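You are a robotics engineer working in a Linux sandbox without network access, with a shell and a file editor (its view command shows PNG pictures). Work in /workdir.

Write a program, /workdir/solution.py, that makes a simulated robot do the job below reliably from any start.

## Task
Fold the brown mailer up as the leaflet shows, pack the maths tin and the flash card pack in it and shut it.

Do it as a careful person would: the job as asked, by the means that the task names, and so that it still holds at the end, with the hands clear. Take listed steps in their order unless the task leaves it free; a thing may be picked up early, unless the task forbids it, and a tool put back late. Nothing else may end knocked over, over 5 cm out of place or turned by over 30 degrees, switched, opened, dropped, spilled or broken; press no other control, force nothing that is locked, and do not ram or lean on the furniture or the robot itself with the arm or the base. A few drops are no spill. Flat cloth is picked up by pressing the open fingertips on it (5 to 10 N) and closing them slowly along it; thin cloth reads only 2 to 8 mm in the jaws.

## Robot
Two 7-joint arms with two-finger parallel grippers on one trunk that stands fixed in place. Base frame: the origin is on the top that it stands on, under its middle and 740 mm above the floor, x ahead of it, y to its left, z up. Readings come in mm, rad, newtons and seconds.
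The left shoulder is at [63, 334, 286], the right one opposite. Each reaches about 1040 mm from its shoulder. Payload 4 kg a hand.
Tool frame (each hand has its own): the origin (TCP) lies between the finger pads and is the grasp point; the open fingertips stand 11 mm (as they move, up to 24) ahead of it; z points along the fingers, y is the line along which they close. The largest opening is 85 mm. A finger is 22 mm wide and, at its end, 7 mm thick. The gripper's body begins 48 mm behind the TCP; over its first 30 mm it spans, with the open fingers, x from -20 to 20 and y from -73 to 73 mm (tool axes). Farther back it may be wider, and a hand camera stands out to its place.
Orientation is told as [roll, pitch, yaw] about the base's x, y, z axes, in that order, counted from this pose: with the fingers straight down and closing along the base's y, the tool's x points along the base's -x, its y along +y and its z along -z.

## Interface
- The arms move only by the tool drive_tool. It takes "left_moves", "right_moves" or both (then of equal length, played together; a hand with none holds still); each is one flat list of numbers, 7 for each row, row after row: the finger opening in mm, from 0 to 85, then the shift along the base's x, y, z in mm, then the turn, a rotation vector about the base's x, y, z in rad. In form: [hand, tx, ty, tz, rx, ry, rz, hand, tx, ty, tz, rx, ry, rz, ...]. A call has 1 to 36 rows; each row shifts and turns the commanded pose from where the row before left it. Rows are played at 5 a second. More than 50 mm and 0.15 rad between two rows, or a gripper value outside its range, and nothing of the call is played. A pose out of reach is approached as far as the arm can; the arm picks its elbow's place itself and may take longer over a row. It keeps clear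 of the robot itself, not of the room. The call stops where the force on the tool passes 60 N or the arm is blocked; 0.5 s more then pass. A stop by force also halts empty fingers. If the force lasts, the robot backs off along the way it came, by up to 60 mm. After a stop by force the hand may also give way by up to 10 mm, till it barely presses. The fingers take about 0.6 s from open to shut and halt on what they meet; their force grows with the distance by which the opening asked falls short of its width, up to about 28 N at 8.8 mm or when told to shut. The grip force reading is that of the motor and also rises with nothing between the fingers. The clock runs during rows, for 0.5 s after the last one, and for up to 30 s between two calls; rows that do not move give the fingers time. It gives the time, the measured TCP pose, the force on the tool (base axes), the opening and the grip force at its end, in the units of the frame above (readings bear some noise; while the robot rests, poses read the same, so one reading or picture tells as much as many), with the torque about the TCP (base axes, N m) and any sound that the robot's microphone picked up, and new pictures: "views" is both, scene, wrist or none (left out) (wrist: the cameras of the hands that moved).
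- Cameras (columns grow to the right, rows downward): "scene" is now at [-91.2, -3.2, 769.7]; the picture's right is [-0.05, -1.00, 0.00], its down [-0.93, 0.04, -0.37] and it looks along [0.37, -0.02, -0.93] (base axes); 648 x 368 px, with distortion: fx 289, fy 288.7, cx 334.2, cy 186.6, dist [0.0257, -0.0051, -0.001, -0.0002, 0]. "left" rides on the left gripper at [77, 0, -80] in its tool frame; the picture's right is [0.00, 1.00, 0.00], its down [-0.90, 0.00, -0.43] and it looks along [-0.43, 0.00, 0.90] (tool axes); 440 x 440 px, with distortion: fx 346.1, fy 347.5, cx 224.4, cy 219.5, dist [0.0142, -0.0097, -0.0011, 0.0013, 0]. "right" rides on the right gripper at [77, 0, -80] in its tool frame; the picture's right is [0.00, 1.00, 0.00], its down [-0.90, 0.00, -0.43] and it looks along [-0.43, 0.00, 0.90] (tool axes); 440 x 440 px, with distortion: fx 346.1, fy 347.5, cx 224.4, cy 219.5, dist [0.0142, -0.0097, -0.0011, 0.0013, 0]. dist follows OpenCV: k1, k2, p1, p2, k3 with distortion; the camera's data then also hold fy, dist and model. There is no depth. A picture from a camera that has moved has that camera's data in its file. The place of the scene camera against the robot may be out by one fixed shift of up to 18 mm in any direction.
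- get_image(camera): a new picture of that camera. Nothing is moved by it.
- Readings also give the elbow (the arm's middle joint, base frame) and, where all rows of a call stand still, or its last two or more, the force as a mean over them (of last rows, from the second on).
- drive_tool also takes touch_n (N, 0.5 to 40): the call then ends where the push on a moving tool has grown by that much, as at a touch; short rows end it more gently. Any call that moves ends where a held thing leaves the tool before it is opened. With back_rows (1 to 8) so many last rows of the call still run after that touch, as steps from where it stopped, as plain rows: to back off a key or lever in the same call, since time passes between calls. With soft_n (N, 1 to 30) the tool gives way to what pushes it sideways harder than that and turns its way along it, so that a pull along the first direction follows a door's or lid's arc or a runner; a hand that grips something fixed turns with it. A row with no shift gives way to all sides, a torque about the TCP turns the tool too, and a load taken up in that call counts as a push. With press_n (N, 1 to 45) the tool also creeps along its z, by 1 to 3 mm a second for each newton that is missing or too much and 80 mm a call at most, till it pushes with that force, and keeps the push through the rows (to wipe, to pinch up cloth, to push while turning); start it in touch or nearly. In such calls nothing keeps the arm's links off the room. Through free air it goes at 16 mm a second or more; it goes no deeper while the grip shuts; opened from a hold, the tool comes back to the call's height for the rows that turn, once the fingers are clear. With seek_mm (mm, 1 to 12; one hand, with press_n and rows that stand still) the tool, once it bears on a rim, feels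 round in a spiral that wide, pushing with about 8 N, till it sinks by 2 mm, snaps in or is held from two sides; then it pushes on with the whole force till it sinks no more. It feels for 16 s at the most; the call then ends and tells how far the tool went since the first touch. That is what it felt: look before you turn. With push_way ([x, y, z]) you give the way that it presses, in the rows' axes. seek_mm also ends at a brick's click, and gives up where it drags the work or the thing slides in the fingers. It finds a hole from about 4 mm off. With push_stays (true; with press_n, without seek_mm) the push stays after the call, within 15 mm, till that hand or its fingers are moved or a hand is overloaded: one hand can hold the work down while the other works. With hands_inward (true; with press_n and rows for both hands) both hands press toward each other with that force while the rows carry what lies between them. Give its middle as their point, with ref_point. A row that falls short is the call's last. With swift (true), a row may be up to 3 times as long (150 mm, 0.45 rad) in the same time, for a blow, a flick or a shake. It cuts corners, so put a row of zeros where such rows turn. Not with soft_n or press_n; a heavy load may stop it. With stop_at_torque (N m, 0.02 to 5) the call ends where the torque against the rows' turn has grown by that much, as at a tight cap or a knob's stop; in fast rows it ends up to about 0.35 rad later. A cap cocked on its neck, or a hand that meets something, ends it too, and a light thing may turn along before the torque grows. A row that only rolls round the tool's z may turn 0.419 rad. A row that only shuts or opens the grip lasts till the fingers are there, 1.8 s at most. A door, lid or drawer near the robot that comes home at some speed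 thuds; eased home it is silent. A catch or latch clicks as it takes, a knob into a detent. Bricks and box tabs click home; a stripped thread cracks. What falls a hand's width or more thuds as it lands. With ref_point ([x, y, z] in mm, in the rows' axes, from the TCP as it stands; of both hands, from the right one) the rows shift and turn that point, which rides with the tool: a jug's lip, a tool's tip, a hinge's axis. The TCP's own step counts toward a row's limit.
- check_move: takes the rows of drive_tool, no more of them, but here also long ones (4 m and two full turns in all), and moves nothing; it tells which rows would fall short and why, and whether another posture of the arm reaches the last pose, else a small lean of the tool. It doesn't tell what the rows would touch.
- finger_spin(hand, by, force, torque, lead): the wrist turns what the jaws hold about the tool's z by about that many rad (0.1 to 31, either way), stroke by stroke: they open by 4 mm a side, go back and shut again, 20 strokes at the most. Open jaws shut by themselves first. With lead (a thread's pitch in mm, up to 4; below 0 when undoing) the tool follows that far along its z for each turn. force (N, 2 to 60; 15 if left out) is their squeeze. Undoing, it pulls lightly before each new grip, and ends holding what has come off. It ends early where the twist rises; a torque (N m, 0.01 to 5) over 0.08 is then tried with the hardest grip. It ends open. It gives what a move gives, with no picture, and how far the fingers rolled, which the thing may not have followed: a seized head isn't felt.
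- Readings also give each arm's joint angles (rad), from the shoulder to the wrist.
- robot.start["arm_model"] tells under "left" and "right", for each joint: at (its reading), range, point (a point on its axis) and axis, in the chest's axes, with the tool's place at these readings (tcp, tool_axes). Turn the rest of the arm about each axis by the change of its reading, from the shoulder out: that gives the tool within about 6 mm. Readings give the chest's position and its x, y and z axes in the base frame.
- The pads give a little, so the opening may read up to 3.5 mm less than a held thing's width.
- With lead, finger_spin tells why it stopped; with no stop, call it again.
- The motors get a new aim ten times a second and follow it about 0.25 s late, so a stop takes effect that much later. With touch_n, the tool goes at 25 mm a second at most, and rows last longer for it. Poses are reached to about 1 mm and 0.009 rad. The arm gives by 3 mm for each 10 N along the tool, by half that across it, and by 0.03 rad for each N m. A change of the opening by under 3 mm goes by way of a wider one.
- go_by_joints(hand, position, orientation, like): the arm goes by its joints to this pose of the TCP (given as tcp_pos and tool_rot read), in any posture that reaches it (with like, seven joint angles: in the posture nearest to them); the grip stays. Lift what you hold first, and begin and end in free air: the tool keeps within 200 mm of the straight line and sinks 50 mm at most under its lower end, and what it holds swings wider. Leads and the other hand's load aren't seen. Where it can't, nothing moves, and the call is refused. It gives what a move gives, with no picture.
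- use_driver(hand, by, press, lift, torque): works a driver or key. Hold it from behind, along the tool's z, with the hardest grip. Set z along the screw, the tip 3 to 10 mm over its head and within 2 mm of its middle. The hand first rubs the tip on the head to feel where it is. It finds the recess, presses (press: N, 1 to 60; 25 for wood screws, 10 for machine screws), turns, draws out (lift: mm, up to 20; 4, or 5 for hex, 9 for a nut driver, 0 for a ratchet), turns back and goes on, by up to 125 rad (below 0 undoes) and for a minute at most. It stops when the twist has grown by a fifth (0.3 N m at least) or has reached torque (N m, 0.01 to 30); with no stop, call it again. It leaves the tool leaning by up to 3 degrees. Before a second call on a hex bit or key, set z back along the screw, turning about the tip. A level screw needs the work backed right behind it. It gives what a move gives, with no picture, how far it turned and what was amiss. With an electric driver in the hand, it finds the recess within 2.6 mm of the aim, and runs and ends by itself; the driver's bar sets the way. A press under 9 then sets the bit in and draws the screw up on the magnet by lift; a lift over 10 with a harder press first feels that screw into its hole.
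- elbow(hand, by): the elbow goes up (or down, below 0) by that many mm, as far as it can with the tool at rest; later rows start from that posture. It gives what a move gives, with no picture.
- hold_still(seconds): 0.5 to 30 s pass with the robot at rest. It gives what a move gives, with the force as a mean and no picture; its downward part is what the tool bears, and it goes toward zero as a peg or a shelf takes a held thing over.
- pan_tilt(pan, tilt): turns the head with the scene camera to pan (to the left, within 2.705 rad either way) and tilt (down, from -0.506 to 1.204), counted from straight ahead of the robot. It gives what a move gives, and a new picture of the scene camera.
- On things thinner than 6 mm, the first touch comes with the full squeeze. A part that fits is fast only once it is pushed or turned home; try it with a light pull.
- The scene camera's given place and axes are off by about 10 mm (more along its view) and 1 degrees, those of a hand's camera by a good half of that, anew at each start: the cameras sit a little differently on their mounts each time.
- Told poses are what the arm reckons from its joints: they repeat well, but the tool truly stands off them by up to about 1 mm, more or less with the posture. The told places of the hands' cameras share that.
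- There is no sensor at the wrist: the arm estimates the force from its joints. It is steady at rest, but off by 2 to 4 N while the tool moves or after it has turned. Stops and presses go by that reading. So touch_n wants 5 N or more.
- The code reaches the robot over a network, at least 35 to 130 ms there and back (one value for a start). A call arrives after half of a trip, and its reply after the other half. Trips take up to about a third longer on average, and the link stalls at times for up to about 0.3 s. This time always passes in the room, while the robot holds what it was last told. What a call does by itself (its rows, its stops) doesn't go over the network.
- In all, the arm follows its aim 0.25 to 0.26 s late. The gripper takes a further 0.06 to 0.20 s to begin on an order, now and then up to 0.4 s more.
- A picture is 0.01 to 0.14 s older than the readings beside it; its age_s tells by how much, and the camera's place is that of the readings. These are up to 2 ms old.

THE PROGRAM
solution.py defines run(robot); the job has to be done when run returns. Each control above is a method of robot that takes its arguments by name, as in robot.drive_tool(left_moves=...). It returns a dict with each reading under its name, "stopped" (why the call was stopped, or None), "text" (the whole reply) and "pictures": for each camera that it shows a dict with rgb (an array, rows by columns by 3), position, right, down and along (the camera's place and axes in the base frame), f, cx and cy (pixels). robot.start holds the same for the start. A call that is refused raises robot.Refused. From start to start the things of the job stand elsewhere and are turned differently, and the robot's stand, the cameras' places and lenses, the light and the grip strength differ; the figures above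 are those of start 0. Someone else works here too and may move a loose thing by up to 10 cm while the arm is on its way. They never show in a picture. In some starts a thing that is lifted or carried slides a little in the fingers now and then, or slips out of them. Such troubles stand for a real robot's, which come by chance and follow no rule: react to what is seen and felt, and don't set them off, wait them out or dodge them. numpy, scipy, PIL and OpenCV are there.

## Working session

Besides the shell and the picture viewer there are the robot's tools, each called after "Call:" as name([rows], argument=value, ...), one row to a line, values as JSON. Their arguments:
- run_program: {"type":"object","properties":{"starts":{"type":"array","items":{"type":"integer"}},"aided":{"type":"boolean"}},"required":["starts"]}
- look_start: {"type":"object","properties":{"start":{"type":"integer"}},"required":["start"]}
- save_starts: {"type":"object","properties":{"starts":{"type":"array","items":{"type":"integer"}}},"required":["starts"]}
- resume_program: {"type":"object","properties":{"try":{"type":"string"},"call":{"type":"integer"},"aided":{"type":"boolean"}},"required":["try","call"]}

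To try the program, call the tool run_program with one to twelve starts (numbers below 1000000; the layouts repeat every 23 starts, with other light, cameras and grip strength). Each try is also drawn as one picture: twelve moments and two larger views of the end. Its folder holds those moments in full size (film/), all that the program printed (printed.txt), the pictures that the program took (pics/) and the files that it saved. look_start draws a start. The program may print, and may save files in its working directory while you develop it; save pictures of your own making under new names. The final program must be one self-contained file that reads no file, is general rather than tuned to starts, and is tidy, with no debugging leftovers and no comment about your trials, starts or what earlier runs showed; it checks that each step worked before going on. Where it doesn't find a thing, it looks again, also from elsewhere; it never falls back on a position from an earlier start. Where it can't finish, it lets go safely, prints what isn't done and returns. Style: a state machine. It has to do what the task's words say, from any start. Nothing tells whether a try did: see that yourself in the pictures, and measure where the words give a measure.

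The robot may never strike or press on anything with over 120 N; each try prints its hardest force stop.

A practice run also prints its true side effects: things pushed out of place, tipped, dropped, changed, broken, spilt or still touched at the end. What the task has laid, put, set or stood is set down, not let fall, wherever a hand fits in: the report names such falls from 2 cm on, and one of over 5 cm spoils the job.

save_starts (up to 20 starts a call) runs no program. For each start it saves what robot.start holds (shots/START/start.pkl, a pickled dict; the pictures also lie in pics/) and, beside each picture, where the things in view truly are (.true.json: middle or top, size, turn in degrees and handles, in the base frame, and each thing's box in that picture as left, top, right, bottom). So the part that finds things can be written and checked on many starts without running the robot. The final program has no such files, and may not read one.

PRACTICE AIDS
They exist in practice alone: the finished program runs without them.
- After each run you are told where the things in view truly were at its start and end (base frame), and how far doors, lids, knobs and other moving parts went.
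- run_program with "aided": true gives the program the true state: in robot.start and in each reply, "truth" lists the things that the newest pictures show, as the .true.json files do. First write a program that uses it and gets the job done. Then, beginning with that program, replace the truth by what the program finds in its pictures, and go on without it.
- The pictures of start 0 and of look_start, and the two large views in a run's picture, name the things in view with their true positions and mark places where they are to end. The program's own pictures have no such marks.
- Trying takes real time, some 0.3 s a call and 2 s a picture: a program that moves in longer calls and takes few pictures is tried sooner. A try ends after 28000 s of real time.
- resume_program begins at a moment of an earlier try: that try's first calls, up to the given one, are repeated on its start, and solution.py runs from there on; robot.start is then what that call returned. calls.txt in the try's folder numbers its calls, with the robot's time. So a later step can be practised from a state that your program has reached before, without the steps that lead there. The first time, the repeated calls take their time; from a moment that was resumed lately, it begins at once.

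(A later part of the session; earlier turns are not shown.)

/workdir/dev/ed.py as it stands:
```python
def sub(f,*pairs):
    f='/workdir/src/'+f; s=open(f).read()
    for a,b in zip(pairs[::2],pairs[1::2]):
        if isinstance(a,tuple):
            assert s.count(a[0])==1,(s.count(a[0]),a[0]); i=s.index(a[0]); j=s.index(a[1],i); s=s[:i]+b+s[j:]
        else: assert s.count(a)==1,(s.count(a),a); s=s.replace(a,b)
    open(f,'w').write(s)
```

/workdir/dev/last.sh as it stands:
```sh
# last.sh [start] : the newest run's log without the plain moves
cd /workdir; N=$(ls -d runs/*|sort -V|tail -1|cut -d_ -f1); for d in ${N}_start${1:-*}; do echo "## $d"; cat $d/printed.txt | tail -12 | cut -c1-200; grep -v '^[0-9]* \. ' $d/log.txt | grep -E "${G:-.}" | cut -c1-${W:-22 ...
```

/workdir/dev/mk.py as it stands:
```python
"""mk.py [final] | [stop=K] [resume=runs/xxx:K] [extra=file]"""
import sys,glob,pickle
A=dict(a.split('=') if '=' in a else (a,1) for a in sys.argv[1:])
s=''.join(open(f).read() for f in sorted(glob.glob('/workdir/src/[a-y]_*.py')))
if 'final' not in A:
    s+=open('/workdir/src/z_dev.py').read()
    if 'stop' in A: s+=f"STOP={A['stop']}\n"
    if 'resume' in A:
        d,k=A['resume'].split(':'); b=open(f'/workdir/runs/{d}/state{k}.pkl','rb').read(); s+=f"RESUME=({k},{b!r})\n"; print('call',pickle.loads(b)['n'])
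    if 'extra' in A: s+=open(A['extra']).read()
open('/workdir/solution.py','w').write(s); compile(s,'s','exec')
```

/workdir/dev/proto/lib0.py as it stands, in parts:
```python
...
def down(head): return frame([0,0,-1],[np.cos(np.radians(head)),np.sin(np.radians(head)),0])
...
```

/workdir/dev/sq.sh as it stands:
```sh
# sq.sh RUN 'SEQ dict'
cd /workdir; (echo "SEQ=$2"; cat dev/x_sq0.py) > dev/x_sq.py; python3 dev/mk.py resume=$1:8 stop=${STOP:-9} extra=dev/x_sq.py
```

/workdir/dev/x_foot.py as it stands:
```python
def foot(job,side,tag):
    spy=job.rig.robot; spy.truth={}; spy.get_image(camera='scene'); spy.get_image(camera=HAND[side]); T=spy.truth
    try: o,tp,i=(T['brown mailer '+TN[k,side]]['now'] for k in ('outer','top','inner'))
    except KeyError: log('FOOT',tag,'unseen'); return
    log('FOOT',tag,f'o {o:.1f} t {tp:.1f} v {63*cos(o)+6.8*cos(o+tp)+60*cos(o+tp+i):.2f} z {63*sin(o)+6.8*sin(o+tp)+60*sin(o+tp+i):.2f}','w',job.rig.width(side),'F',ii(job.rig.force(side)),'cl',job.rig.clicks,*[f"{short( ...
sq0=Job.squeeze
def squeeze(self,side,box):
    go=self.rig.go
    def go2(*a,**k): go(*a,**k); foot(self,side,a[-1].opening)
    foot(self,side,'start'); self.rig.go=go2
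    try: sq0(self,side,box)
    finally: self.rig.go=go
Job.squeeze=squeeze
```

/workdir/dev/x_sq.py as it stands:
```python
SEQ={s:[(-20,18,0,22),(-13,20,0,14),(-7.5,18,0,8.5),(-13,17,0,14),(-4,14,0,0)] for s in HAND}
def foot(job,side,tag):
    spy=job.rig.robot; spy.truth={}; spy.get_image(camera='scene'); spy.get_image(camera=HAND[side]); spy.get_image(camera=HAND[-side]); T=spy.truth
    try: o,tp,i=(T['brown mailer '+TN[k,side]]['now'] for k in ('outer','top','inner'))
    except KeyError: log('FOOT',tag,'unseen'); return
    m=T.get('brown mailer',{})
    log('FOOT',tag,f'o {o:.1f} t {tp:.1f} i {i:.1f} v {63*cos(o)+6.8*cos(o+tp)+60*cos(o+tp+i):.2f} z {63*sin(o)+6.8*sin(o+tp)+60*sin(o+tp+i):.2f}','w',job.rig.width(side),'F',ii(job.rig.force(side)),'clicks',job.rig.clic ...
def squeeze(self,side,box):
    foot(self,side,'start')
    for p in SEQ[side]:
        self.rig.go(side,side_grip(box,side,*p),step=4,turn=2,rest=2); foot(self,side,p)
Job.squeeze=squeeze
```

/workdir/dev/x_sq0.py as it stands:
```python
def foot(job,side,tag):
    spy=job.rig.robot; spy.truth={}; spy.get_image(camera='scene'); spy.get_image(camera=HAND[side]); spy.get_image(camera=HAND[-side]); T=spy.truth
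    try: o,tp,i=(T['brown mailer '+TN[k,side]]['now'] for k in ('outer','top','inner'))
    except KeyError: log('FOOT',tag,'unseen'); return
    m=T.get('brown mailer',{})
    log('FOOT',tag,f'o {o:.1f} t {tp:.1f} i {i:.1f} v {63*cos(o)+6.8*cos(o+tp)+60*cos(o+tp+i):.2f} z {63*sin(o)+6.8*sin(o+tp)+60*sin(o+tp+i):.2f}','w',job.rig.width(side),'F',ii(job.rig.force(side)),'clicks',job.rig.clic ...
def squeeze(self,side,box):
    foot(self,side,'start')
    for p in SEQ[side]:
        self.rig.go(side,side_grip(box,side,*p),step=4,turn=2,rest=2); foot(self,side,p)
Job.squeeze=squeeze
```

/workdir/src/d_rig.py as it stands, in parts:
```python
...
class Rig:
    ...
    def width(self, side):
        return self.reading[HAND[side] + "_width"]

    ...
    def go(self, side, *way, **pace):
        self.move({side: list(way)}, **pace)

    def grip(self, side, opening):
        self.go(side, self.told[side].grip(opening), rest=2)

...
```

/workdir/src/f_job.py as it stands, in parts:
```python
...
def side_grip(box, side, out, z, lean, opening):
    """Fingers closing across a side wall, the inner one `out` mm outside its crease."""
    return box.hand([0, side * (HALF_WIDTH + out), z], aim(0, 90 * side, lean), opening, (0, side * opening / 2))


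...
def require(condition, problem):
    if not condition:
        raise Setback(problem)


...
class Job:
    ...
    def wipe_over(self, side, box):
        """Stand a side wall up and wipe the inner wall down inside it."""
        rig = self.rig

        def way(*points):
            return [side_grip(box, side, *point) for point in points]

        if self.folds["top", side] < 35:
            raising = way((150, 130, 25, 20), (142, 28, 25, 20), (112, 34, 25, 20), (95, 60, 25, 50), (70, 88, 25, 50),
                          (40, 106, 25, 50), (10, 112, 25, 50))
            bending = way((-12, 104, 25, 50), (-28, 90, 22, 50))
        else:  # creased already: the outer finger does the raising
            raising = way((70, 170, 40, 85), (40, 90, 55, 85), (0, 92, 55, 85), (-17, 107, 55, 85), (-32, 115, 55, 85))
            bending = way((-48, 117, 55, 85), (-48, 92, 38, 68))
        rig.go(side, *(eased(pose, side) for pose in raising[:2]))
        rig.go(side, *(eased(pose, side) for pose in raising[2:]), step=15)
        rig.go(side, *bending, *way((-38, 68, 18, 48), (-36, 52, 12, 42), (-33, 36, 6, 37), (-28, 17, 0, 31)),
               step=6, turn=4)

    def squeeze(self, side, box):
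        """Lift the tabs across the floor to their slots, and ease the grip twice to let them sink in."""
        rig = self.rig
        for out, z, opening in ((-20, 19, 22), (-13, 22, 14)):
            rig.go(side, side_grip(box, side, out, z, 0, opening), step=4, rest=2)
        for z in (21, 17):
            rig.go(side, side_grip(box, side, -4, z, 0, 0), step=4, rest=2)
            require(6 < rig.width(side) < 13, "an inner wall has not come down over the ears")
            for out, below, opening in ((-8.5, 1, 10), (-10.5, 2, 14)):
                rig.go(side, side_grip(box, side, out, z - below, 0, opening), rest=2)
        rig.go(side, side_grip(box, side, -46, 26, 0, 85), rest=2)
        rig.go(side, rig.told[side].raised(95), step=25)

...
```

Call:
resume_program(try="048_start5", call=142, aided=true)

```text
start 5: the program ran to its end; ended at 578 s after 236 calls; force stops 0; side effects: none; picture: runs/054_start5/film.png
truly, at the start (base frame, mm): brown mailer middle [256.0, 94.0, 2.0], turned 65.0 degrees; maths tin middle [249.0, -200.0, 9.0], turned -146.0 degrees; brown mailer inside top [253.0, 96.0, 3.0], turned 65.0 degrees; flash card pack middle [255.0, 473.0, 9.0], turned -67.0 degrees; brown mailer front wall middle [345.0, 52.0, 2.0], turned to 0.0 degrees (shut 90.0, open 0.0); brown mailer left front ear middle [286.0, -69.0, 2.0], turned to -0.0 degrees (shut 90.0, open 0.0); brown mailer right inner wall middle [346.0, 283.0, 2.0], turned to 0.0 degrees (shut 90.0, open 0.0); brown mailer left outer wall middle [196.0, -32.0, 2.0], turned to 0.0 degrees (shut 90.0, open 0.0); brown mailer left wall top middle [181.0, -64.0, 2.0], turned to 0.0 degrees (shut 90.0, open 0.0); brown mailer right wall top middle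 [331.0, 252.0, 2.0], turned to 0.0 degrees (shut 90.0, open 0.0); brown mailer right front ear middle [402.0, 175.0, 2.0], turned to -0.0 degrees (shut 90.0, open 0.0); brown mailer left inner wall middle [167.0, -95.0, 2.0], turned to 0.0 degrees (shut 90.0, open 0.0); brown mailer right outer wall middle [316.0, 221.0, 2.0], turned to 0.0 degrees (shut 90.0, open 0.0); brown mailer back wall middle [168.0, 136.0, 2.0], turned to -0.0 degrees (shut 90.0, open 0.0); brown mailer left back ear middle [111.0, 14.0, 2.0], turned to 0.0 degrees (shut 90.0, open 0.0); brown mailer right back ear middle [227.0, 258.0, 2.0], turned to 0.0 degrees (shut 90.0, open 0.0)
truly, at the end (base frame, mm): brown mailer middle [229.0, 11.0, 2.0], turned 75.0 degrees; maths tin middle [301.0, -340.0, 9.0], turned -151.0 degrees; brown mailer inside top [226.0, 12.0, 3.0], turned 75.0 degrees; flash card pack middle [255.0, 473.0, 9.0], turned -67.0 degrees; brown mailer right wall top middle [257.0, 113.0, 65.0], turned to 81.9 degrees (shut 90.0, open 0.0); brown mailer right lid wing middle [185.0, 148.0, 131.0], turned to 0.9 degrees (shut 90.0, open 0.0); brown mailer right front ear middle [295.0, 103.0, 34.0], turned to 89.5 degrees (shut 90.0, open 0.0); brown mailer right outer wall middle [258.0, 116.0, 33.0], turned to 89.6 degrees (shut 90.0, open 0.0); brown mailer right inner wall middle [256.0, 109.0, 34.0], turned to 97.4 degrees (shut 90.0, open 0.0); brown mailer left front ear middle [240.0, -100.0, 34.0], turned to 89.5 degrees (shut 90.0, open 0.0); brown mailer right back ear middle [219.0, 123.0, 34.0], turned to 89.5 degrees (shut 90.0, open 0.0); brown mailer left wall top middle [202.0, -90.0, 65.0], turned to 89.5 degrees (shut 90.0, open 0.0); brown mailer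 left outer wall middle [201.0, -94.0, 33.0], turned to 89.5 degrees (shut 90.0, open 0.0); brown mailer front wall middle [297.0, -7.0, 33.0], turned to 84.7 degrees (shut 90.0, open 0.0); brown mailer tuck flap middle [145.0, 34.0, 221.0], turned to -0.5 degrees (shut 90.0, open 0.0); brown mailer left lid wing middle [123.0, -85.0, 131.0], turned to 1.0 degrees (shut 90.0, open 0.0)
truly, parts that move: brown mailer front wall turns from 90 (shut) to 0 (open) degrees: 0 at the start, 0 to 89.6 on the way, 84.7 at the end; brown mailer left front ear turns from 90 (shut) to 0 (open) degrees: -0 at the start, -0 to 90 on the way, 89.5 at the end; brown mailer right inner wall turns from 90 (shut) to 0 (open) degrees: 0 at the start, 0 to 111 on the way, 97.4 at the end; brown mailer left outer wall turns from 90 (shut) to 0 (open) degrees: 0 at the start, 0 to 90.4 on the way, 89.5 at the end; brown mailer left wall top turns from 90 (shut) to 0 (open) degrees: 0 at the start, 0 to 98.7 on the way, 89.5 at the end; brown mailer right wall top turns from 90 (shut) to 0 (open) degrees: 0 at the start, 0 to 92.2 on the way, 81.9 at the end; brown mailer right front ear turns from 90 (shut) to 0 (open) degrees: -0 at the start, -0 to 90 on the way, 89.5 at the end; brown mailer left inner wall turns from 90 (shut) to 0 (open) degrees: 0 at the start, 0 to 107 on the way, 90 at the end
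Could not roll the left wall: a side wall has come undone
Could not roll the left wall: a side wall has come undone
The mailer is folded, packed and shut.
```

```bash
cd /workdir; G='FOOT|!!|LOOK' sh dev/last.sh; grep -E "press_wall|hold_ears|click" runs/054_start5/log.txt | cut -c1-120
```

```text
## runs/054_start5
Could not roll the left wall: a side wall has come undone
Could not roll the left wall: a side wall has come undone
The mailer is folded, packed and shut.
145 LOOK 2 0.96 229,-12,15 err 2,1,0 front=89/89 back=65/64 feL=82/85 beL=82/78 oL=38/38 feR=82/84 beR=79/80 oR=32/35
149 LOOK 1 1.00 231,-12,15 err 3,0,0 front=91/89 back=85 feL=82/85 beL=82/79 oL=34/33 feR=82/85 beR=82/80 oR=36/35
FOOT start o 90.1 t 98.6 v -30.18 z 6.70 w 31.3 F -2,0,-1 cl 0 front 88.4 back 85.9
FOOT 22.0 o 89.1 t 94.6 v -25.03 z 5.72 w 24.8 F -5,4,-5 cl 0 front 88.1 back 85.8
FOOT 14.0 o 89.2 t 74.7 v -15.35 z 5.67 w 16.4 F 0,-1,-5 cl 0 front 88.3 back None
FOOT 0.0 o 89.9 t 73.2 v -6.40 z 4.98 w 9.7 F -3,2,-5 cl 0 front 88.0 back None
FOOT 10.0 o 89.7 t 78.7 v -6.44 z 4.37 w 9.7 F -2,-1,-6 cl 0 front 88.0 back None
FOOT 14.0 o 89.6 t 80.2 v -7.51 z 4.22 w 13.7 F -3,0,-4 cl 0 front 88.0 back None
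FOOT 0.0 o 89.7 t 81.2 v -6.28 z 4.07 w 9.7 F -1,-1,-2 cl 2 front 88.0 back None
FOOT 10.0 o 89.6 t 81.5 v -7.22 z 4.06 w 10.5 F -2,-1,-5 cl 2 front 88.0 back None
FOOT 14.0 o 89.6 t 81.6 v -7.43 z 4.05 w 14.5 F -2,-2,-5 cl 2 front 88.0 back None
FOOT 85.0 o 89.6 t 81.6 v -7.43 z 4.05 w 85.3 F -3,-1,-4 cl 2 front 88.0 back None
FOOT 85.0 o 89.6 t 81.6 v -7.43 z 4.05 w 85.3 F 1,0,-5 cl 2 front 88.0 back None
188 LOOK 2 0.89 228,-9,15 err 2,3,0 front=90 back=86 feL=82/85 beL=82/79 oL=34/30 feR=90/90 beR=90/90 oR=87/90 tR=81/82 iR=98/98
196 LOOK 1 0.99 229,-11,16 err 3,1,1 front=86/84 back=86/86 feL=82/83 beL=82/78 oL=32/30 feR=90/90 beR=90 oR=88 tR=81/87 iR=98
202 LOOK 2 0.98 228,6,-15 err 0,-2,0 front=88/89 back=87/86 feL=82/84 beL=82/78 oL=30/30 feR=89/90 beR=89 oR=92/90 tR=81/87 iR=98/92
206 LOOK 1 1.00 231,9,-14 err 3,1,1 front=90/89 back=85/86 feL=82/84 beL=82/78 oL=34/30 feR=90/90 beR=90/90 oR=91/90 tR=81/88 iR=98/92
FOOT start o 88.9 t 92.2 v -31.70 z 8.84 w 31.3 F 0,-2,0 cl 2 front 84.8 back 85.0
214 !! go2:1502 stopped in row 4 (left hand): the held thing left the tool; th
FOOT 22.0 o 88.8 t 77.7 v -23.04 z 7.26 w 22.5 F 0,-2,-4 cl 2 front 84.6 back 85.0
FOOT 14.0 o 89.4 t 72.6 v -13.74 z 5.62 w 14.7 F -1,-1,-2 cl 2 front 84.6 back 85.0
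FOOT 0.0 o 89.9 t 70.5 v -6.30 z 5.28 w 9.2 F 1,-2,6 cl 2 front 84.6 back 85.0
FOOT 10.0 o 89.9 t 69.3 v -7.71 z 5.43 w 10.5 F 0,-1,-4 cl 2 front 84.6 back 85.0
FOOT 14.0 o 89.5 t 69.7 v -13.12 z 5.86 w 14.7 F 0,-2,-4 cl 2 front 84.6 back 85.0
FOOT 0.0 o 90.0 t 69.4 v -6.26 z 5.39 w 9.2 F 1,0,-1 cl 2 front 84.6 back 85.0
FOOT 10.0 o 89.9 t 69.3 v -7.71 z 5.43 w 10.5 F 1,-1,-4 cl 2 front 84.6 back 85.0
FOOT 14.0 o 89.6 t 69.9 v -10.85 z 5.58 w 14.7 F 0,-1,-2 cl 2 front 84.6 back 85.0
FOOT 85.0 o 85.7 t 60.6 v -45.45 z 26.37 w 85.3 F 1,-1,-2 cl 2 front 84.6 back 85.0
FOOT 85.0 o 51.0 t 49.7 v -19.57 z 71.17 w 85.3 F 0,0,-5 cl 2 front 84.6 back 85.0
245 LOOK 2 0.89 233,11,-14 err 3,1,0 front=86/85 back=85 feL=90/84 beL=90/83 oL=52/51 tL=56/50 iL=58/64 feR=90/90 beR=90 oR=91/90 tR=81/88 iR=98
257 LOOK 3 0.83 230,8,-14 err 0,-2,0 front=84/85 back=84 feL=90/84 beL=90/83 oL=45/51 tL=55/50 iL=57/64 feR=89/90 beR=90 oR=93/90 tR=81/88 iR=98/91
259 LOOK 1 0.97 233,8,-14 err 3,-2,0 front=86/85 back=85/85 feL=90/84 beL=90/83 oL=48/51 tL=48/50 iL=55/64 feR=88/90 beR=89 oR=91 tR=81/88 iR=98/91
265 LOOK 2 0.98 229,10,-15 err 0,-2,0 front=89/89 back=86/85 feL=90/87 beL=90/83 oL=47/50 tL=47/50 iL=54/64 feR=89/90 beR=90 oR=91/90 tR=81/88 iR=98/92
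269 LOOK 1 0.98 233,11,-15 err 4,-1,0 front=90/90 back=85 feL=90/87 beL=90/83 oL=50/50 tL=49/50 iL=54/64 feR=90/90 beR=90/90 oR=91/90 tR=81/88 iR=98/91
FOOT start o 89.1 t 68.3 v -29.69 z 10.79 w 30.9 F 0,0,-1 cl 2 front 84.7 back 84.9
FOOT 22.0 o 89.2 t 72.0 v -20.17 z 6.99 w 21.2 F 1,2,-4 cl 2 front 84.7 back 84.9
280 !! go2:1502 stopped in row 4 (left hand): the held thing left the tool; th
FOOT 14.0 o 89.7 t 69.6 v -10.11 z 5.54 w 12.8 F 2,-1,-5 cl 2 front 84.6 back 84.9
FOOT 0.0 o 90.0 t 69.1 v -6.25 z 5.43 w 9.2 F -2,-2,1 cl 2 front 84.6 back 84.9
FOOT 10.0 o 89.7 t 69.6 v -10.32 z 5.56 w 12.4 F 2,0,-4 cl 2 front 84.6 back 84.9
FOOT 14.0 o 89.4 t 71.8 v -13.09 z 5.64 w 14.5 F 1,1,-4 cl 2 front 84.6 back 84.9
FOOT 0.0 o 90.0 t 69.5 v -6.37 z 5.38 w 9.2 F 1,0,3 cl 2 front 84.6 back 84.9
FOOT 10.0 o 89.9 t 69.3 v -7.50 z 5.43 w 10.5 F 0,-1,-2 cl 2 front 84.6 back 84.9
FOOT 14.0 o 89.5 t 69.4 v -12.59 z 5.83 w 14.5 F 1,0,-2 cl 2 front 84.6 back 84.9
FOOT 85.0 o 84.0 t 56.4 v -48.57 z 33.70 w 85.3 F 1,-1,-2 cl 2 front 84.6 back 84.9
FOOT 85.0 o 51.2 t 49.1 v -19.85 z 70.71 w 85.3 F 1,-1,-4 cl 2 front 84.6 back 84.9
308 LOOK 2 0.91 234,17,-14 err 3,0,0 front=86/85 back=85 feL=90/84 beL=90/83 oL=52/51 tL=53/49 iL=62/65 feR=90/90 beR=90 oR=91/90 tR=81/89 iR=98
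320 LOOK 3 0.91 231,15,-14 err 0,-2,0 front=84/85 back=84 feL=90/84 beL=90/83 oL=43/51 tL=53/49 iL=58/65 feR=89/90 beR=90 oR=93/90 tR=80/89 iR=98/90
322 LOOK 1 0.99 234,14,-14 err 3,-3,0 front=87/85 back=85/85 feL=90/84 beL=90/83 oL=48/51 tL=48/49 iL=54/65 feR=89/90 beR=89 oR=91 tR=81/89 iR=98/90
328 LOOK 2 0.97 229,9,-15 err -1,-2,0 front=88/89 back=86/85 feL=90/86 beL=90/83 oL=47/50 tL=47/49 iL=54/65 feR=89/90 beR=90 oR=91/90 tR=81/89 iR=98/91
332 LOOK 1 0.98 233,11,-15 err 3,0,0 front=90/89 back=85 feL=90/87 beL=90/83 oL=50/50 tL=48/49 iL=54/65 feR=90/90 beR=90/90 oR=91/90 tR=81/89 iR=98/90
FOOT start o 88.2 t 66.5 v -29.53 z 11.50 w 31.5 F 1,0,-3 cl 2 front 84.7 back 84.8
FOOT 22.0 o 88.9 t 70.6 v -20.99 z 7.50 w 21.6 F 2,0,-4 cl 2 front 84.7 back 84.8
343 !! go2:1502 stopped in row 4 (left hand): the held thing left the tool; th
FOOT 14.0 o 89.5 t 69.8 v -12.29 z 5.75 w 14.1 F 2,-1,-5 cl 2 front 84.7 back 84.8
FOOT 0.0 o 89.9 t 70.3 v -6.39 z 5.30 w 9.2 F 0,-4,-4 cl 2 front 84.7 back 84.8
FOOT 10.0 o 89.8 t 71.4 v -7.47 z 5.20 w 10.1 F 1,-1,-4 cl 2 front 84.7 back 84.8
FOOT 14.0 o 89.8 t 71.5 v -7.48 z 5.19 w 14.1 F 1,-1,-4 cl 2 front 84.7 back 84.8
FOOT 0.0 o 89.9 t 72.3 v -6.26 z 5.08 w 9.2 F 1,0,-2 cl 2 front 84.7 back 84.8
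FOOT 10.0 o 89.8 t 72.9 v -7.42 z 5.03 w 10.5 F 1,-2,-3 cl 2 front 84.7 back 84.8
FOOT 14.0 o 89.8 t 72.9 v -7.42 z 5.03 w 14.5 F 0,-1,-2 cl 2 front 84.7 back 84.8
FOOT 85.0 o 89.8 t 72.9 v -7.42 z 5.03 w 85.3 F 1,0,-3 cl 2 front 84.7 back 84.7
FOOT 85.0 o 89.8 t 72.9 v -7.42 z 5.03 w 85.3 F 1,0,-6 cl 2 front 84.7 back 84.7
371 LOOK 2 0.86 232,11,-15 err 3,0,0 front=86/85 back=85 feL=86/90 beL=90/90 oL=89/90 tL=81/73 iL=98/106 feR=90/90 beR=90 oR=91/90 tR=81/90 iR=98
146 . 296.9 dr hold_ears_down:1150 l p 230,100,183 F 2,2,-3 w 85.3 q 56,7,3,125,0,48,-158 
147 . 298.3 dr hold_ears_down:1154 l p 191,89,92 F 1,-1,-2 w 85.3 q 65,19,4,135,-3,27,-162 
148 . 301.1 dr hold_ears_down:1155 l p 204,92,79 F -2,0,5 w 61.1 q 64,21,7,136,-7,23,-156 
172 . 326.8 dr go2:1502 r p 257,-113,41 F -1,-1,-2 w 9.7 q 58,30,14,135,-24,18,-7 click, click
189 . 336.0 dr press_wall:1160 r p 258,-108,99 F -1,0,-4 w 0.0 q 68,21,25,131,-17,31,-14 
190 . 337.4 dr press_wall:1160 r p 258,-107,89 F -2,-1,10 w 0.0 q 66,22,23,132,-19,29,-13 
203 . 364.4 dr hold_ears_down:1150 r p 234,-108,183 F -1,-1,-2 w 71.2 q 47,7,-5,125,1,48,-158 
204 . 365.8 dr press_wall:1160 r p 205,-95,99 F -2,-2,-3 w 0.0 q 56,18,-3,134,2,28,-165 
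205 . 367.2 dr press_wall:1160 r p 206,-94,90 F -3,-2,11 w 0.0 q 61,19,4,135,-3,26,-160 
266 . 443.5 dr hold_ears_down:1150 r p 236,-104,183 F -2,-1,0 w 70.8 q 49,7,-3,125,1,48,-157 
267 . 445.1 dr press_wall:1160 r p 207,-91,100 F -1,-1,-3 w 0.0 q 55,18,-4,133,3,28,-167 
268 . 446.5 dr press_wall:1160 r p 207,-90,90 F -2,-2,11 w 0.0 q 62,20,4,134,-3,26,-160 
329 . 521.1 dr hold_ears_down:1150 r p 238,-105,183 F 0,-2,-2 w 71.2 q 46,7,-6,125,1,48,-158 
330 . 522.5 dr press_wall:1160 r p 208,-92,100 F -2,-1,-3 w 0.0 q 56,18,-3,133,2,29,-164 
331 . 523.9 dr press_wall:1160 r p 208,-91,90 F -3,-2,10 w 0.0 q 61,20,4,134,-4,26,-159 
372 . 560.2 dr press_wall:1160 l p 263,110,100 F 0,0,-2 w 0.0 q 58,20,14,131,-9,31,-22 
373 . 561.6 dr press_wall:1160 l p 262,109,90 F -2,0,13 w 0.0 q 57,21,13,131,-10,28,-21 click, click
```

```bash
cd /workdir; sed -i 's/resume=$1:8/resume=$1/' dev/sq.sh; sed -i 's/ spy.get_image(camera=HAND\[-side\]);//' dev/x_sq0.py; echo "TRIES=1" >> dev/x_sq0.py; sh dev/sq.sh 054_start5:9 '{s:[(-20,19,0,22),(-13,22,0,14),(-3,21,2,0),(-3,21,0,0),(-3,21,-2,0),(-3,21,-4,0),(-3,21,-7,0),(-10,21,-7,14),(-10,21,0,14),(-3,21,2,0),(-3,21,-5,0),(-10,21,-3,14),(-46,26,0,85),(-46,120,0,85)] for s in HAND}'; grep -n "" runs/054_start5/calls.txt | sed -n '188,198p' | cut -c1-100
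```

```text
call 194
188:188 334.4 s get_image
189:189 336.0 s drive_tool
190:190 337.4 s drive_tool
191:191 338.8 s drive_tool
192:192 341.6 s drive_tool
193:193 345.2 s go_by_joints
194:194 348.6 s drive_tool
195:195 353.8 s drive_tool
196:196 353.9 s get_image
197:197 356.7 s drive_tool
198:198 357.4 s drive_tool
```

Call:
resume_program(try="054_start5", call=194, aided=true)

```text
start 5: the program ran to its end; ended at 433 s after 70 calls; force stops 0; side effects: none; picture: runs/055_start5/film.png
truly, at the start (base frame, mm): brown mailer middle [256.0, 94.0, 2.0], turned 65.0 degrees; maths tin middle [249.0, -200.0, 9.0], turned -146.0 degrees; brown mailer inside top [253.0, 96.0, 3.0], turned 65.0 degrees; flash card pack middle [255.0, 473.0, 9.0], turned -67.0 degrees; brown mailer front wall middle [345.0, 52.0, 2.0], turned to 0.0 degrees (shut 90.0, open 0.0); brown mailer left front ear middle [286.0, -69.0, 2.0], turned to -0.0 degrees (shut 90.0, open 0.0); brown mailer right inner wall middle [346.0, 283.0, 2.0], turned to 0.0 degrees (shut 90.0, open 0.0); brown mailer left outer wall middle [196.0, -32.0, 2.0], turned to 0.0 degrees (shut 90.0, open 0.0); brown mailer left wall top middle [181.0, -64.0, 2.0], turned to 0.0 degrees (shut 90.0, open 0.0); brown mailer right wall top middle [331.0, 252.0, 2.0], turned to 0.0 degrees (shut 90.0, open 0.0); brown mailer right front ear middle [402.0, 175.0, 2.0], turned to -0.0 degrees (shut 90.0, open 0.0); brown mailer left inner wall middle [167.0, -95.0, 2.0], turned to 0.0 degrees (shut 90.0, open 0.0); brown mailer right outer wall middle [316.0, 221.0, 2.0], turned to 0.0 degrees (shut 90.0, open 0.0); brown mailer back wall middle [168.0, 136.0, 2.0], turned to -0.0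 degrees (shut 90.0, open 0.0); brown mailer left back ear middle [111.0, 14.0, 2.0], turned to 0.0 degrees (shut 90.0, open 0.0); brown mailer right back ear middle [227.0, 258.0, 2.0], turned to 0.0 degrees (shut 90.0, open 0.0)
truly, at the end (base frame, mm): brown mailer middle [230.0, 8.0, 2.0], turned 75.0 degrees; maths tin middle [301.0, -340.0, 9.0], turned -151.0 degrees; brown mailer inside top [227.0, 9.0, 3.0], turned 75.0 degrees; flash card pack middle [255.0, 473.0, 9.0], turned -67.0 degrees; brown mailer right wall top middle [257.0, 109.0, 65.0], turned to 84.9 degrees (shut 90.0, open 0.0); brown mailer right lid wing middle [186.0, 144.0, 131.0], turned to 0.9 degrees (shut 90.0, open 0.0); brown mailer right front ear middle [296.0, 99.0, 34.0], turned to 89.5 degrees (shut 90.0, open 0.0); brown mailer right outer wall middle [258.0, 113.0, 33.0], turned to 89.5 degrees (shut 90.0, open 0.0); brown mailer right inner wall middle [256.0, 106.0, 34.0], turned to 94.4 degrees (shut 90.0, open 0.0); brown mailer left front ear middle [242.0, -104.0, 34.0], turned to 89.5 degrees (shut 90.0, open 0.0); brown mailer right back ear middle [219.0, 119.0, 34.0], turned to 89.5 degrees (shut 90.0, open 0.0); brown mailer left wall top middle [204.0, -94.0, 65.0], turned to 88.2 degrees (shut 90.0, open 0.0); brown mailer left outer wall middle [203.0, -97.0, 33.0], turned to 89.5 degrees (shut 90.0, open 0.0); brown mailer front wall middle [298.0, -10.0, 33.0], turned to 84.6 degrees (shut 90.0, open 0.0); brown mailer left lid wing middle [125.0, -89.0, 131.0], turned to 1.1 degrees (shut 90.0, open 0.0); brown mailer tuck flap middle [147.0, 30.0, 221.0], turned to -0.5 degrees (shut 90.0, open 0.0)
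truly, parts that move: brown mailer front wall turns from 90 (shut) to 0 (open) degrees: 0 at the start, 0 to 89.6 on the way, 84.6 at the end; brown mailer left front ear turns from 90 (shut) to 0 (open) degrees: -0 at the start, -0 to 90.1 on the way, 89.5 at the end; brown mailer right inner wall turns from 90 (shut) to 0 (open) degrees: 0 at the start, 0 to 110.1 on the way, 94.4 at the end; brown mailer left outer wall turns from 90 (shut) to 0 (open) degrees: 0 at the start, 0 to 90.4 on the way, 89.5 at the end; brown mailer left wall top turns from 90 (shut) to 0 (open) degrees: 0 at the start, 0 to 98.7 on the way, 88.2 at the end; brown mailer right wall top turns from 90 (shut) to 0 (open) degrees: 0 at the start, 0 to 92.3 on the way, 84.9 at the end; brown mailer right front ear turns from 90 (shut) to 0 (open) degrees: -0 at the start, -0 to 90 on the way, 89.5 at the end; brown mailer left inner wall turns from 90 (shut) to 0 (open) degrees: 0 at the start, 0 to 107 on the way, 91.3 at the end
The mailer is folded, packed and shut.
```

```bash
cd /workdir; G='FOOT|!!' sh dev/last.sh | sed 's/feL.*tipz/tipz/'
```

```text
## runs/055_start5
The mailer is folded, packed and shut.
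FOOT start o 88.9 t 92.3 i 63.7 v -31.04 z 8.51 w 31.3 F 0,-2,0 clicks 2 front 84.9 back 85.0 tipz 19.2
214 !! squeeze:1504 stopped in row 4 (left hand): the held thing left the tool; th
FOOT (-20, 19, 0, 22) o 88.8 t 78.9 i 85.3 v -22.87 z 7.06 w 22.5 F 0,-1,-4 clicks 2 front 84.6 back 85.0 tipz 20.4
FOOT (-13, 22, 0, 14) o 89.9 t 69.4 i 109.4 v -7.61 z 5.42 w 14.1 F 0,-2,-3 clicks 2 front 84.6 back 85.0 tipz 22.0
FOOT (-3, 21, 2, 0) o 89.9 t 69.9 i 110.1 v -6.38 z 5.35 w 9.7 F -4,-4,2 clicks 2 front 84.6 back 85.0 tipz 22.1
FOOT (-3, 21, 0, 0) o 90.0 t 70.9 i 109.2 v -6.32 z 5.23 w 9.2 F 0,-1,0 clicks 2 front 84.6 back 85.0 tipz 22.0
FOOT (-3, 21, -2, 0) o 90.4 t 71.7 i 108.4 v -6.39 z 5.09 w 9.2 F 1,0,0 clicks 2 front 84.6 back 85.0 tipz 22.0
FOOT (-3, 21, -4, 0) o 90.4 t 72.4 i 107.7 v -6.41 z 5.01 w 9.7 F 1,2,1 clicks 2 front 84.6 back 85.0 tipz 23.2
FOOT (-3, 21, -7, 0) o 90.4 t 78.0 i 102.4 v -6.26 z 4.37 w 11.5 F 2,4,3 clicks 2 front 84.6 back 85.0 tipz 23.8
FOOT (-10, 21, -7, 14) o 89.7 t 78.0 i 101.2 v -7.47 z 4.46 w 14.5 F 1,0,-3 clicks 2 front 84.6 back 85.0 tipz 21.6
FOOT (-10, 21, 0, 14) o 89.6 t 78.0 i 101.2 v -7.46 z 4.47 w 14.1 F 1,-2,-3 clicks 2 front 84.6 back 85.0 tipz 21.2
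FOOT (-3, 21, 2, 0) o 89.7 t 77.9 i 102.4 v -6.31 z 4.46 w 9.7 F 0,-1,-3 clicks 2 front 84.6 back 85.0 tipz 21.1
FOOT (-3, 21, -5, 0) o 90.4 t 79.7 i 100.6 v -6.41 z 4.17 w 10.1 F 2,4,2 clicks 4 front 84.6 back 85.0 tipz 24.4
FOOT (-10, 21, -3, 14) o 89.6 t 79.2 i 100.0 v -7.49 z 4.33 w 13.7 F 1,-1,-3 clicks 4 front 84.6 back 85.0 tipz 21.6
FOOT (-46, 26, 0, 85) o 89.6 t 79.2 i 100.0 v -7.49 z 4.33 w 85.3 F 0,0,-4 clicks 4 front 84.6 back 85.0 tipz 26.0
FOOT (-46, 120, 0, 85) o 89.6 t 79.2 i 100.0 v -7.49 z 4.33 w 85.3 F 0,-1,-6 clicks 4 front 84.6 back 85.0 tipz 119.3
```

```bash
cd /workdir; python3 - <<'EOF'
import sys; sys.path.insert(0,'dev')
from ed import sub
sub('f_job.py',('        """Lift the tabs across','        rig.go(side, side_grip(box, side, -46, 26'),'''        """Lift the tabs across the floor to their slots; leaning the shut fingers inward then draws them down."""
        rig = self.rig
        for out, z, opening in ((-27, 18, 29), (-20, 21, 22), (-13, 23, 14)):
            rig.go(side, side_grip(box, side, out, z, 0, opening), step=4, rest=1)
        for _ in range(2):
            rig.go(side, side_grip(box, side, -10, 22, 1, 14), side_grip(box, side, -3, 22, 1, 0), rest=3)
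            require(6 < rig.width(side) < 13, "an inner wall has not come down over the ears")
            rig.go(side, side_grip(box, side, -3, 22, -9, 0), turn=2.5, rest=2)
            rig.grip(side, 14)
''','(-33, 36, 6, 37), (-28, 17, 0, 31))','(-34, 36, 6, 38), (-33, 16, 0, 36))')
EOF
python3 dev/mk.py resume=048_start14:8 stop=9 extra=dev/x_foot.py
```

```text
call 174
```

Call:
resume_program(try="048_start14", call=174, aided=true)

```text
start 14: the program ran to its end; ended at 652 s after 230 calls; force stops 1, the hardest at 60 N; side effects: none; picture: runs/056_start14/film.png
truly, at the start (base frame, mm): brown mailer middle [205.0, 183.0, 2.0], turned 80.0 degrees; maths tin middle [174.0, -182.0, 9.0], turned -56.0 degrees; brown mailer inside top [201.0, 183.0, 3.0], turned 80.0 degrees; flash card pack middle [229.0, 561.0, 9.0], turned 25.0 degrees; brown mailer left front ear middle [277.0, 33.0, 2.0], turned to -0.0 degrees (shut 90.0, open 0.0); brown mailer front wall middle [302.0, 166.0, 2.0], turned to 0.0 degrees (shut 90.0, open 0.0); brown mailer left outer wall middle [181.0, 45.0, 2.0], turned to 0.0 degrees (shut 90.0, open 0.0); brown mailer left wall top middle [175.0, 11.0, 2.0], turned to 0.0 degrees (shut 90.0, open 0.0); brown mailer left inner wall middle [169.0, -23.0, 2.0], turned to 0.0 degrees (shut 90.0, open 0.0); brown mailer right front ear middle [324.0, 299.0, 2.0], turned to -0.0 degrees (shut 90.0, open 0.0); brown mailer left back ear middle [87.0, 67.0, 2.0], turned to 0.0 degrees (shut 90.0, open 0.0); brown mailer back wall middle [109.0, 200.0, 2.0], turned to -0.0 degrees (shut 90.0, open 0.0); brown mailer right outer wall middle [229.0, 321.0, 2.0], turned to 0.0 degrees (shut 90.0, open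 0.0); brown mailer right wall top middle [235.0, 355.0, 2.0], turned to 0.0 degrees (shut 90.0, open 0.0)
truly, at the end (base frame, mm): brown mailer middle [230.0, 6.0, 2.0], turned 76.0 degrees; maths tin middle [278.0, -340.0, 9.0], turned 0.0 degrees; brown mailer inside top [226.0, 7.0, 3.0], turned 76.0 degrees; flash card pack middle [229.0, 561.0, 9.0], turned 25.0 degrees; brown mailer right wall top middle [256.0, 108.0, 65.0], turned to 83.0 degrees (shut 90.0, open 0.0); brown mailer right front ear middle [294.0, 98.0, 35.0], turned to 89.5 degrees (shut 90.0, open 0.0); brown mailer right lid wing middle [183.0, 142.0, 130.0], turned to -0.6 degrees (shut 90.0, open 0.0); brown mailer right outer wall middle [257.0, 111.0, 33.0], turned to 89.6 degrees (shut 90.0, open 0.0); brown mailer right inner wall middle [255.0, 104.0, 34.0], turned to 96.3 degrees (shut 90.0, open 0.0); brown mailer left front ear middle [243.0, -106.0, 35.0], turned to 89.5 degrees (shut 90.0, open 0.0); brown mailer right back ear middle [217.0, 117.0, 34.0], turned to 89.5 degrees (shut 90.0, open 0.0); brown mailer left wall top middle [204.0, -96.0, 65.0], turned to 86.7 degrees (shut 90.0, open 0.0); brown mailer left outer wall middle [204.0, -99.0, 33.0], turned to 89.5 degrees (shut 90.0, open 0.0); brown mailer left inner wall middle [205.0, -93.0, 34.0], turned to 92.6 degrees (shut 90.0, open 0.0); brown mailer front wall middle [297.0, -11.0, 33.0], turned to 84.5 degrees (shut 90.0, open 0.0); brown mailer left lid wing middle [125.0, -92.0, 131.0], turned to 1.0 degrees (shut 90.0, open 0.0)
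truly, parts that move: brown mailer left front ear turns from 90 (shut) to 0 (open) degrees: -0 at the start, -0 to 152.2 on the way, 89.5 at the end; brown mailer front wall turns from 90 (shut) to 0 (open) degrees: 0 at the start, 0 to 89.9 on the way, 84.5 at the end; brown mailer left outer wall turns from 90 (shut) to 0 (open) degrees: 0 at the start, 0 to 90.4 on the way, 89.5 at the end; brown mailer left wall top turns from 90 (shut) to 0 (open) degrees: 0 at the start, 0 to 99.2 on the way, 86.7 at the end; brown mailer left inner wall turns from 90 (shut) to 0 (open) degrees: 0 at the start, 0 to 109.3 on the way, 92.6 at the end; brown mailer right front ear turns from 90 (shut) to 0 (open) degrees: -0 at the start, -0 to 153.4 on the way, 89.5 at the end; brown mailer left back ear turns from 90 (shut) to 0 (open) degrees: 0 at the start, -0.3 to 145.6 on the way, 90 at the end; brown mailer back wall turns from 90 (shut) to 0 (open) degrees: -0 at the start, -0 to 134.4 on the way, 84.7 at the end
Could not roll the right wall: an inner wall has not come down over the ears
Could not roll the right wall: stopped in row 5 (left hand): the force on the tool passed its limit at 60 N (the readings are from after the stop); the commanded pose is now the measured one
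Could not roll the right wall: an inner wall has not come down over the ears
The mailer is folded, packed and shut.
```

```bash
cd /workdir; G='FOOT|!!' sh dev/last.sh
```

```text
## runs/056_start14
Could not roll the right wall: an inner wall has not come down over the ears
Could not roll the right wall: stopped in row 5 (left hand): the force on the tool passed its limit at 60 N (the readings are from after the stop); the commanded pose is now the measured one
Could not roll the right wall: an inner wall has not come down over the ears
The mailer is folded, packed and shut.
FOOT start o 90.2 t 99.2 v -37.47 z 10.24 w 36.8 F -6,-1,7 cl 0 front 89.2 back 89.5
FOOT 29.0 o 90.2 t 99.1 v -29.70 z 6.39 w 28.8 F -3,-4,3 cl 0 front 89.2 back 89.5
FOOT 22.0 o 89.1 t 95.9 v -25.52 z 5.74 w 24.8 F -4,0,3 cl 0 front 89.3 back 89.5
FOOT 14.0 o 89.0 t 84.9 v -20.89 z 5.68 w 20.9 F -5,-1,4 cl 0 front 89.3 back 89.6
FOOT 0.0 o 89.2 t 75.0 v -15.46 z 5.65 w 16.4 F -4,-2,5 cl 0 front 89.3 back 89.6
228 !! roll_wall:1128 stopped in row 5 (left hand): the force on the tool passed its limit at 60 N (the readings are from after the stop); the commanded pose is now the measured one
FOOT start o 12.4 t 88.8 v 0.87 z 11.33 w 36.0 F -3,-1,5 cl 0 front 88.0 back 89.4
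FOOT 29.0 o 16.4 t 88.0 v 0.08 z 11.80 w 29.3 F -4,-3,4 cl 0 front 88.6 back 89.6
FOOT 22.0 o 15.2 t 84.1 v 0.78 z 11.88 w 22.0 F -5,0,3 cl 0 front 88.6 back 89.6
FOOT 14.0 o 4.3 t 81.8 v 3.29 z 11.19 w 14.8 F -5,2,3 cl 0 front 88.7 back 89.6
FOOT 0.0 o 0.2 t 71.8 v 6.24 z 18.34 w 3.6 F -5,3,5 cl 0 front 88.7 back 89.7
FOOT start o 88.1 t 72.5 v -33.60 z 12.85 w 36.8 F -4,-1,6 cl 0 front 88.9 back 84.0
FOOT 29.0 o 88.4 t 73.8 v -28.74 z 10.07 w 29.5 F -5,-1,4 cl 0 front 88.9 back 84.0
FOOT 22.0 o 89.0 t 79.9 v -18.46 z 5.70 w 19.2 F -5,0,4 cl 0 front 88.9 back 84.1
FOOT 14.0 o 89.3 t 73.5 v -14.39 z 5.63 w 15.5 F -5,0,3 cl 0 front 88.7 back 84.1
FOOT 0.0 o 89.9 t 70.8 v -6.31 z 5.25 w 9.7 F -5,-3,4 cl 0 front 88.5 back 84.4
FOOT 0.0 o 90.4 t 79.8 v -6.41 z 4.16 w 12.7 F -4,-7,9 cl 2 front 88.5 back 84.4
FOOT 14.0 o 90.4 t 80.0 v -7.46 z 4.13 w 14.4 F -3,-4,7 cl 2 front 88.4 back 84.5
FOOT 0.0 o 89.7 t 80.5 v -6.37 z 4.16 w 9.7 F -4,1,6 cl 2 front 88.4 back 84.5
FOOT 0.0 o 90.4 t 81.0 v -6.33 z 4.02 w 13.6 F -6,-6,10 cl 2 front 88.4 back 84.6
FOOT 14.0 o 90.4 t 81.1 v -7.48 z 4.00 w 14.0 F -4,-4,6 cl 2 front 88.4 back 84.6
FOOT 85.0 o 89.6 t 81.1 v -7.42 z 4.11 w 85.3 F -4,-2,5 cl 2 front 88.4 back 84.6
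FOOT 85.0 o 89.6 t 81.1 v -7.42 z 4.11 w 85.3 F -5,0,3 cl 2 front 88.4 back None
FOOT start o 89.3 t 90.6 v -35.12 z 10.53 w 37.9 F 0,-2,-7 cl 2 front 84.7 back 84.7
FOOT 29.0 o 88.8 t 90.1 v -29.21 z 8.01 w 29.5 F 1,-2,-9 cl 2 front 84.7 back 84.7
FOOT 22.0 o 88.9 t 85.3 v -22.90 z 6.24 w 22.8 F 2,-1,-6 cl 2 front 84.6 back 84.7
FOOT 14.0 o 89.1 t 76.9 v -16.75 z 5.68 w 17.2 F 1,0,-8 cl 2 front 84.6 back 84.7
FOOT 0.0 o 89.9 t 71.0 v -6.32 z 5.22 w 9.7 F 2,0,-3 cl 2 front 84.5 back 84.7
FOOT 0.0 o 90.4 t 80.3 v -6.31 z 4.10 w 14.4 F 2,8,-3 cl 4 front 84.5 back 84.7
FOOT 14.0 o 90.4 t 80.7 v -6.32 z 4.06 w 15.3 F 1,4,-5 cl 4 front 84.5 back 84.7
380 !! go2:1502 stopped in row 2 (left hand): the held thing left the tool; th
FOOT 0.0 o 89.6 t 80.7 v -6.26 z 4.14 w 9.7 F 0,-1,-8 cl 4 front 84.5 back 84.7
FOOT 0.0 o 90.4 t 80.9 v -6.43 z 4.03 w 13.2 F 1,5,-4 cl 4 front 84.5 back 84.7
FOOT 14.0 o 89.6 t 80.7 v -7.41 z 4.16 w 14.4 F 2,0,-8 cl 4 front 84.5 back 84.7
FOOT 85.0 o 89.6 t 80.7 v -7.41 z 4.16 w 84.8 F 1,0,-8 cl 4 front 84.5 back 84.7
FOOT 85.0 o 89.6 t 80.7 v -7.41 z 4.16 w 84.8 F 1,0,-8 cl 4 front 84.5 back 84.7
```

```bash
cd /workdir; sed -n 1128p runs/056_start14/solution.py; awk '$1>=198 && $1<=290' runs/056_start14/log.txt | grep -v FOOT | sed 's/ q [-0-9,]*//g' | grep -E "LOOK|^2[012]" | cut -c1-200; cat dev/rv.py
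```

```text
            rig.go(side, side_grip(box, side, -28, 17, 0, 36), step=15)
201 . 387.0 dr let_go:876 l p 207,93,80 F -1,0,-6 w 84.8 
202 . 388.6 dr let_go:876 l p 205,96,165 F 0,0,-6 w 84.8 
203 . 390.3 dr let_go:876 l p 205,95,280 F 0,0,-6 w 84.8 
204 . 392.5 dr let_go:876 r p 260,-109,46 F -4,-1,4 w 39.2 
205 . 394.0 dr let_go:876 r p 261,-110,136 F -5,-1,4 w 39.2 
206 . 396.2 dr let_go:876 r p 261,-111,280 F -5,-1,4 w 39.2 
207 . 402.7 go stand_ready:862 l p 390,220,210 F -1,-1,-5 w 84.8 
208 . 407.4 go stand_ready:862 r p 390,-220,210 F -6,1,5 w 39.2 
209 . 409.2 dr stand_ready:864 r p 390,-220,210 F -6,0,5 w 85.3 
212 LOOK 3 0.96 231,-8,15 err 0,1,0 front=83/83 back=84 feL=83/84 beL=80 oL=30/30 feR=78/90 beR=79/90 oR=90/90 tR=81/71 iR=98/103
213 . 412.6 dr hold_front:909 r p 315,-67,132 F -5,-2,3 w 46.3 
214 LOOK 1 0.99 232,-8,15 err 1,1,0 front=86/83 back=83/84 feL=83/84 beL=82/80 oL=33 feR=82/90 beR=82/90 oR=89/90 tR=81/71 iR=98/103
215 . 415.4 dr hold_front:911 r p 316,-66,57 F -4,0,4 w 3.2 
216 . 416.1 dr hold_front:920 r p 317,-66,57 F -5,0,5 w 2.8 
217 . 417.5 dr slide:897 r p 315,-68,57 F -4,0,5 w 3.2 
218 . 418.6 dr hold_front:923 r p 314,-68,55 F -3,-1,6 w 3.2 
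220 LOOK 2 0.97 230,-13,15 err 0,-1,0 front=90/89 back=84/83 feL=83/84 beL=82/80 oL=30/31 feR=81/90 beR=82/89 oR=90/88 tR=81/71 iR=98/84
221 . 421.7 dr hold_ears_down:1150 l p 238,101,183 F 1,0,-4 w 70.8 
222 . 423.0 dr hold_ears_down:1154 l p 198,92,92 F 1,0,-6 w 70.8 
223 . 425.3 dr hold_ears_down:1155 l p 203,92,79 F -3,0,4 w 60.8 
224 LOOK 1 0.91 230,-8,16 err 0,4,1 front=92/90 back=88/90 feL=82/84 beL=82/79 oL=28/13 feR=82/90 beR=82 oR=88/88 tR=81/72 iR=98/83
225 . 427.7 dr roll_wall:1124 r p 314,-68,55 F -5,-1,4 w 40.7 
226 . 430.3 dr roll_wall:1125 r p 324,-189,193 F -4,-1,4 w 40.5 
227 . 432.4 dr roll_wall:1127 r p 257,-103,102 F -4,-1,6 w 40.5 
228 . 434.0 dr roll_wall:1128 r p 261,-106,75 F -4,-2,11 w 46.3 
228 !! roll_wall:1128 stopped in row 5 (left hand): the force on the tool passed its limit at 60 N (the readings are from after the stop); the commanded pose is now the measured one
229 . 435.5 dr let_go:876 l p 204,93,79 F 1,-1,-6 w 85.3 
240 LOOK 3 0.68 217,7,15 err 3,-9,-1 front=53/52 back=71 feL=81/84 beL=68/80 oL=19/20 feR=81/81 beR=82/79 oR=53/36 tR=75/52 iR=98/56
242 LOOK 1 0.82 213,7,17 err -1,-9,1 front=48/52 back=71/72 feL=77/84 beL=82/80 oL=29/20 feR=82/81 beR=82/79 oR=52/36 tR=77/52 iR=98/56
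248 LOOK 2 0.93 227,-3,14 err 0,-1,-1 front=90/89 back=67/66 feL=83/84 beL=82/80 oL=21/20 feR=82/86 beR=82/79 oR=39/39 tR=76/52 iR=98/56
252 LOOK 1 0.90 230,-9,16 err 3,-6,1 front=92/90 back=88/89 feL=82/84 beL=82/81 oL=29/19 feR=82/86 beR=82/85 oR=51/39 tR=78/52 iR=98/56
282 LOOK 3 0.92 231,-18,15 err 1,0,0 front=52/51 back=70 feL=80/80 beL=81/80 oL=20/19 feR=83/83 beR=82/79 oR=18/17 tR=55/55 iR=59/59
284 LOOK 1 0.94 228,-17,15 err -2,1,0 front=49/51 back=69/71 feL=83/80 beL=82 oL=26/19 feR=81/83 beR=82/79 oR=18/17 tR=53/55 iR=59/59
290 LOOK 2 0.97 230,-12,15 err 0,0,0 front=91/89 back=67/66 feL=82/80 beL=82/80 oL=17/17 feR=82/83 beR=82/79 oR=15/17 tR=55/55 iR=59/59
"""rv.py scale run/look123.pkl ... : draw stored looks"""
from vt import *
def get(f):
    V,C,before,arg,S,T=pickle.load(open(f,'rb')); cams={n:Camera() for n in C}
    for n in C: vars(cams[n]).update(C[n])
    V=[View(dict(p,rgb=cv2.imdecode(p['rgb'],1)),cams[c],b) for c,p,b in V]
    if 'look' in f: M=Mailer()
    else: M=Item('maths tin',(150,54,17),tin_colour,8) if 'tin' in arg[0] else Item('flash card pack',(90,56,18),pack_colour,16)
    M.state=dict(S); return V,M,before,arg,T
if __name__=='__main__':
    ims=[]
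    for f in sys.argv[3:]:
        V,M,*_=get(f); k=float(sys.argv[2])
        ims+=[draw(v,[M],k) if v.shape[1]<600 else draw(v,[M],k*1.5)[int(k*60):int(k*500),int(k*280):int(k*720)] for v in V]
    mont(ims,int(sys.argv[1]))
```

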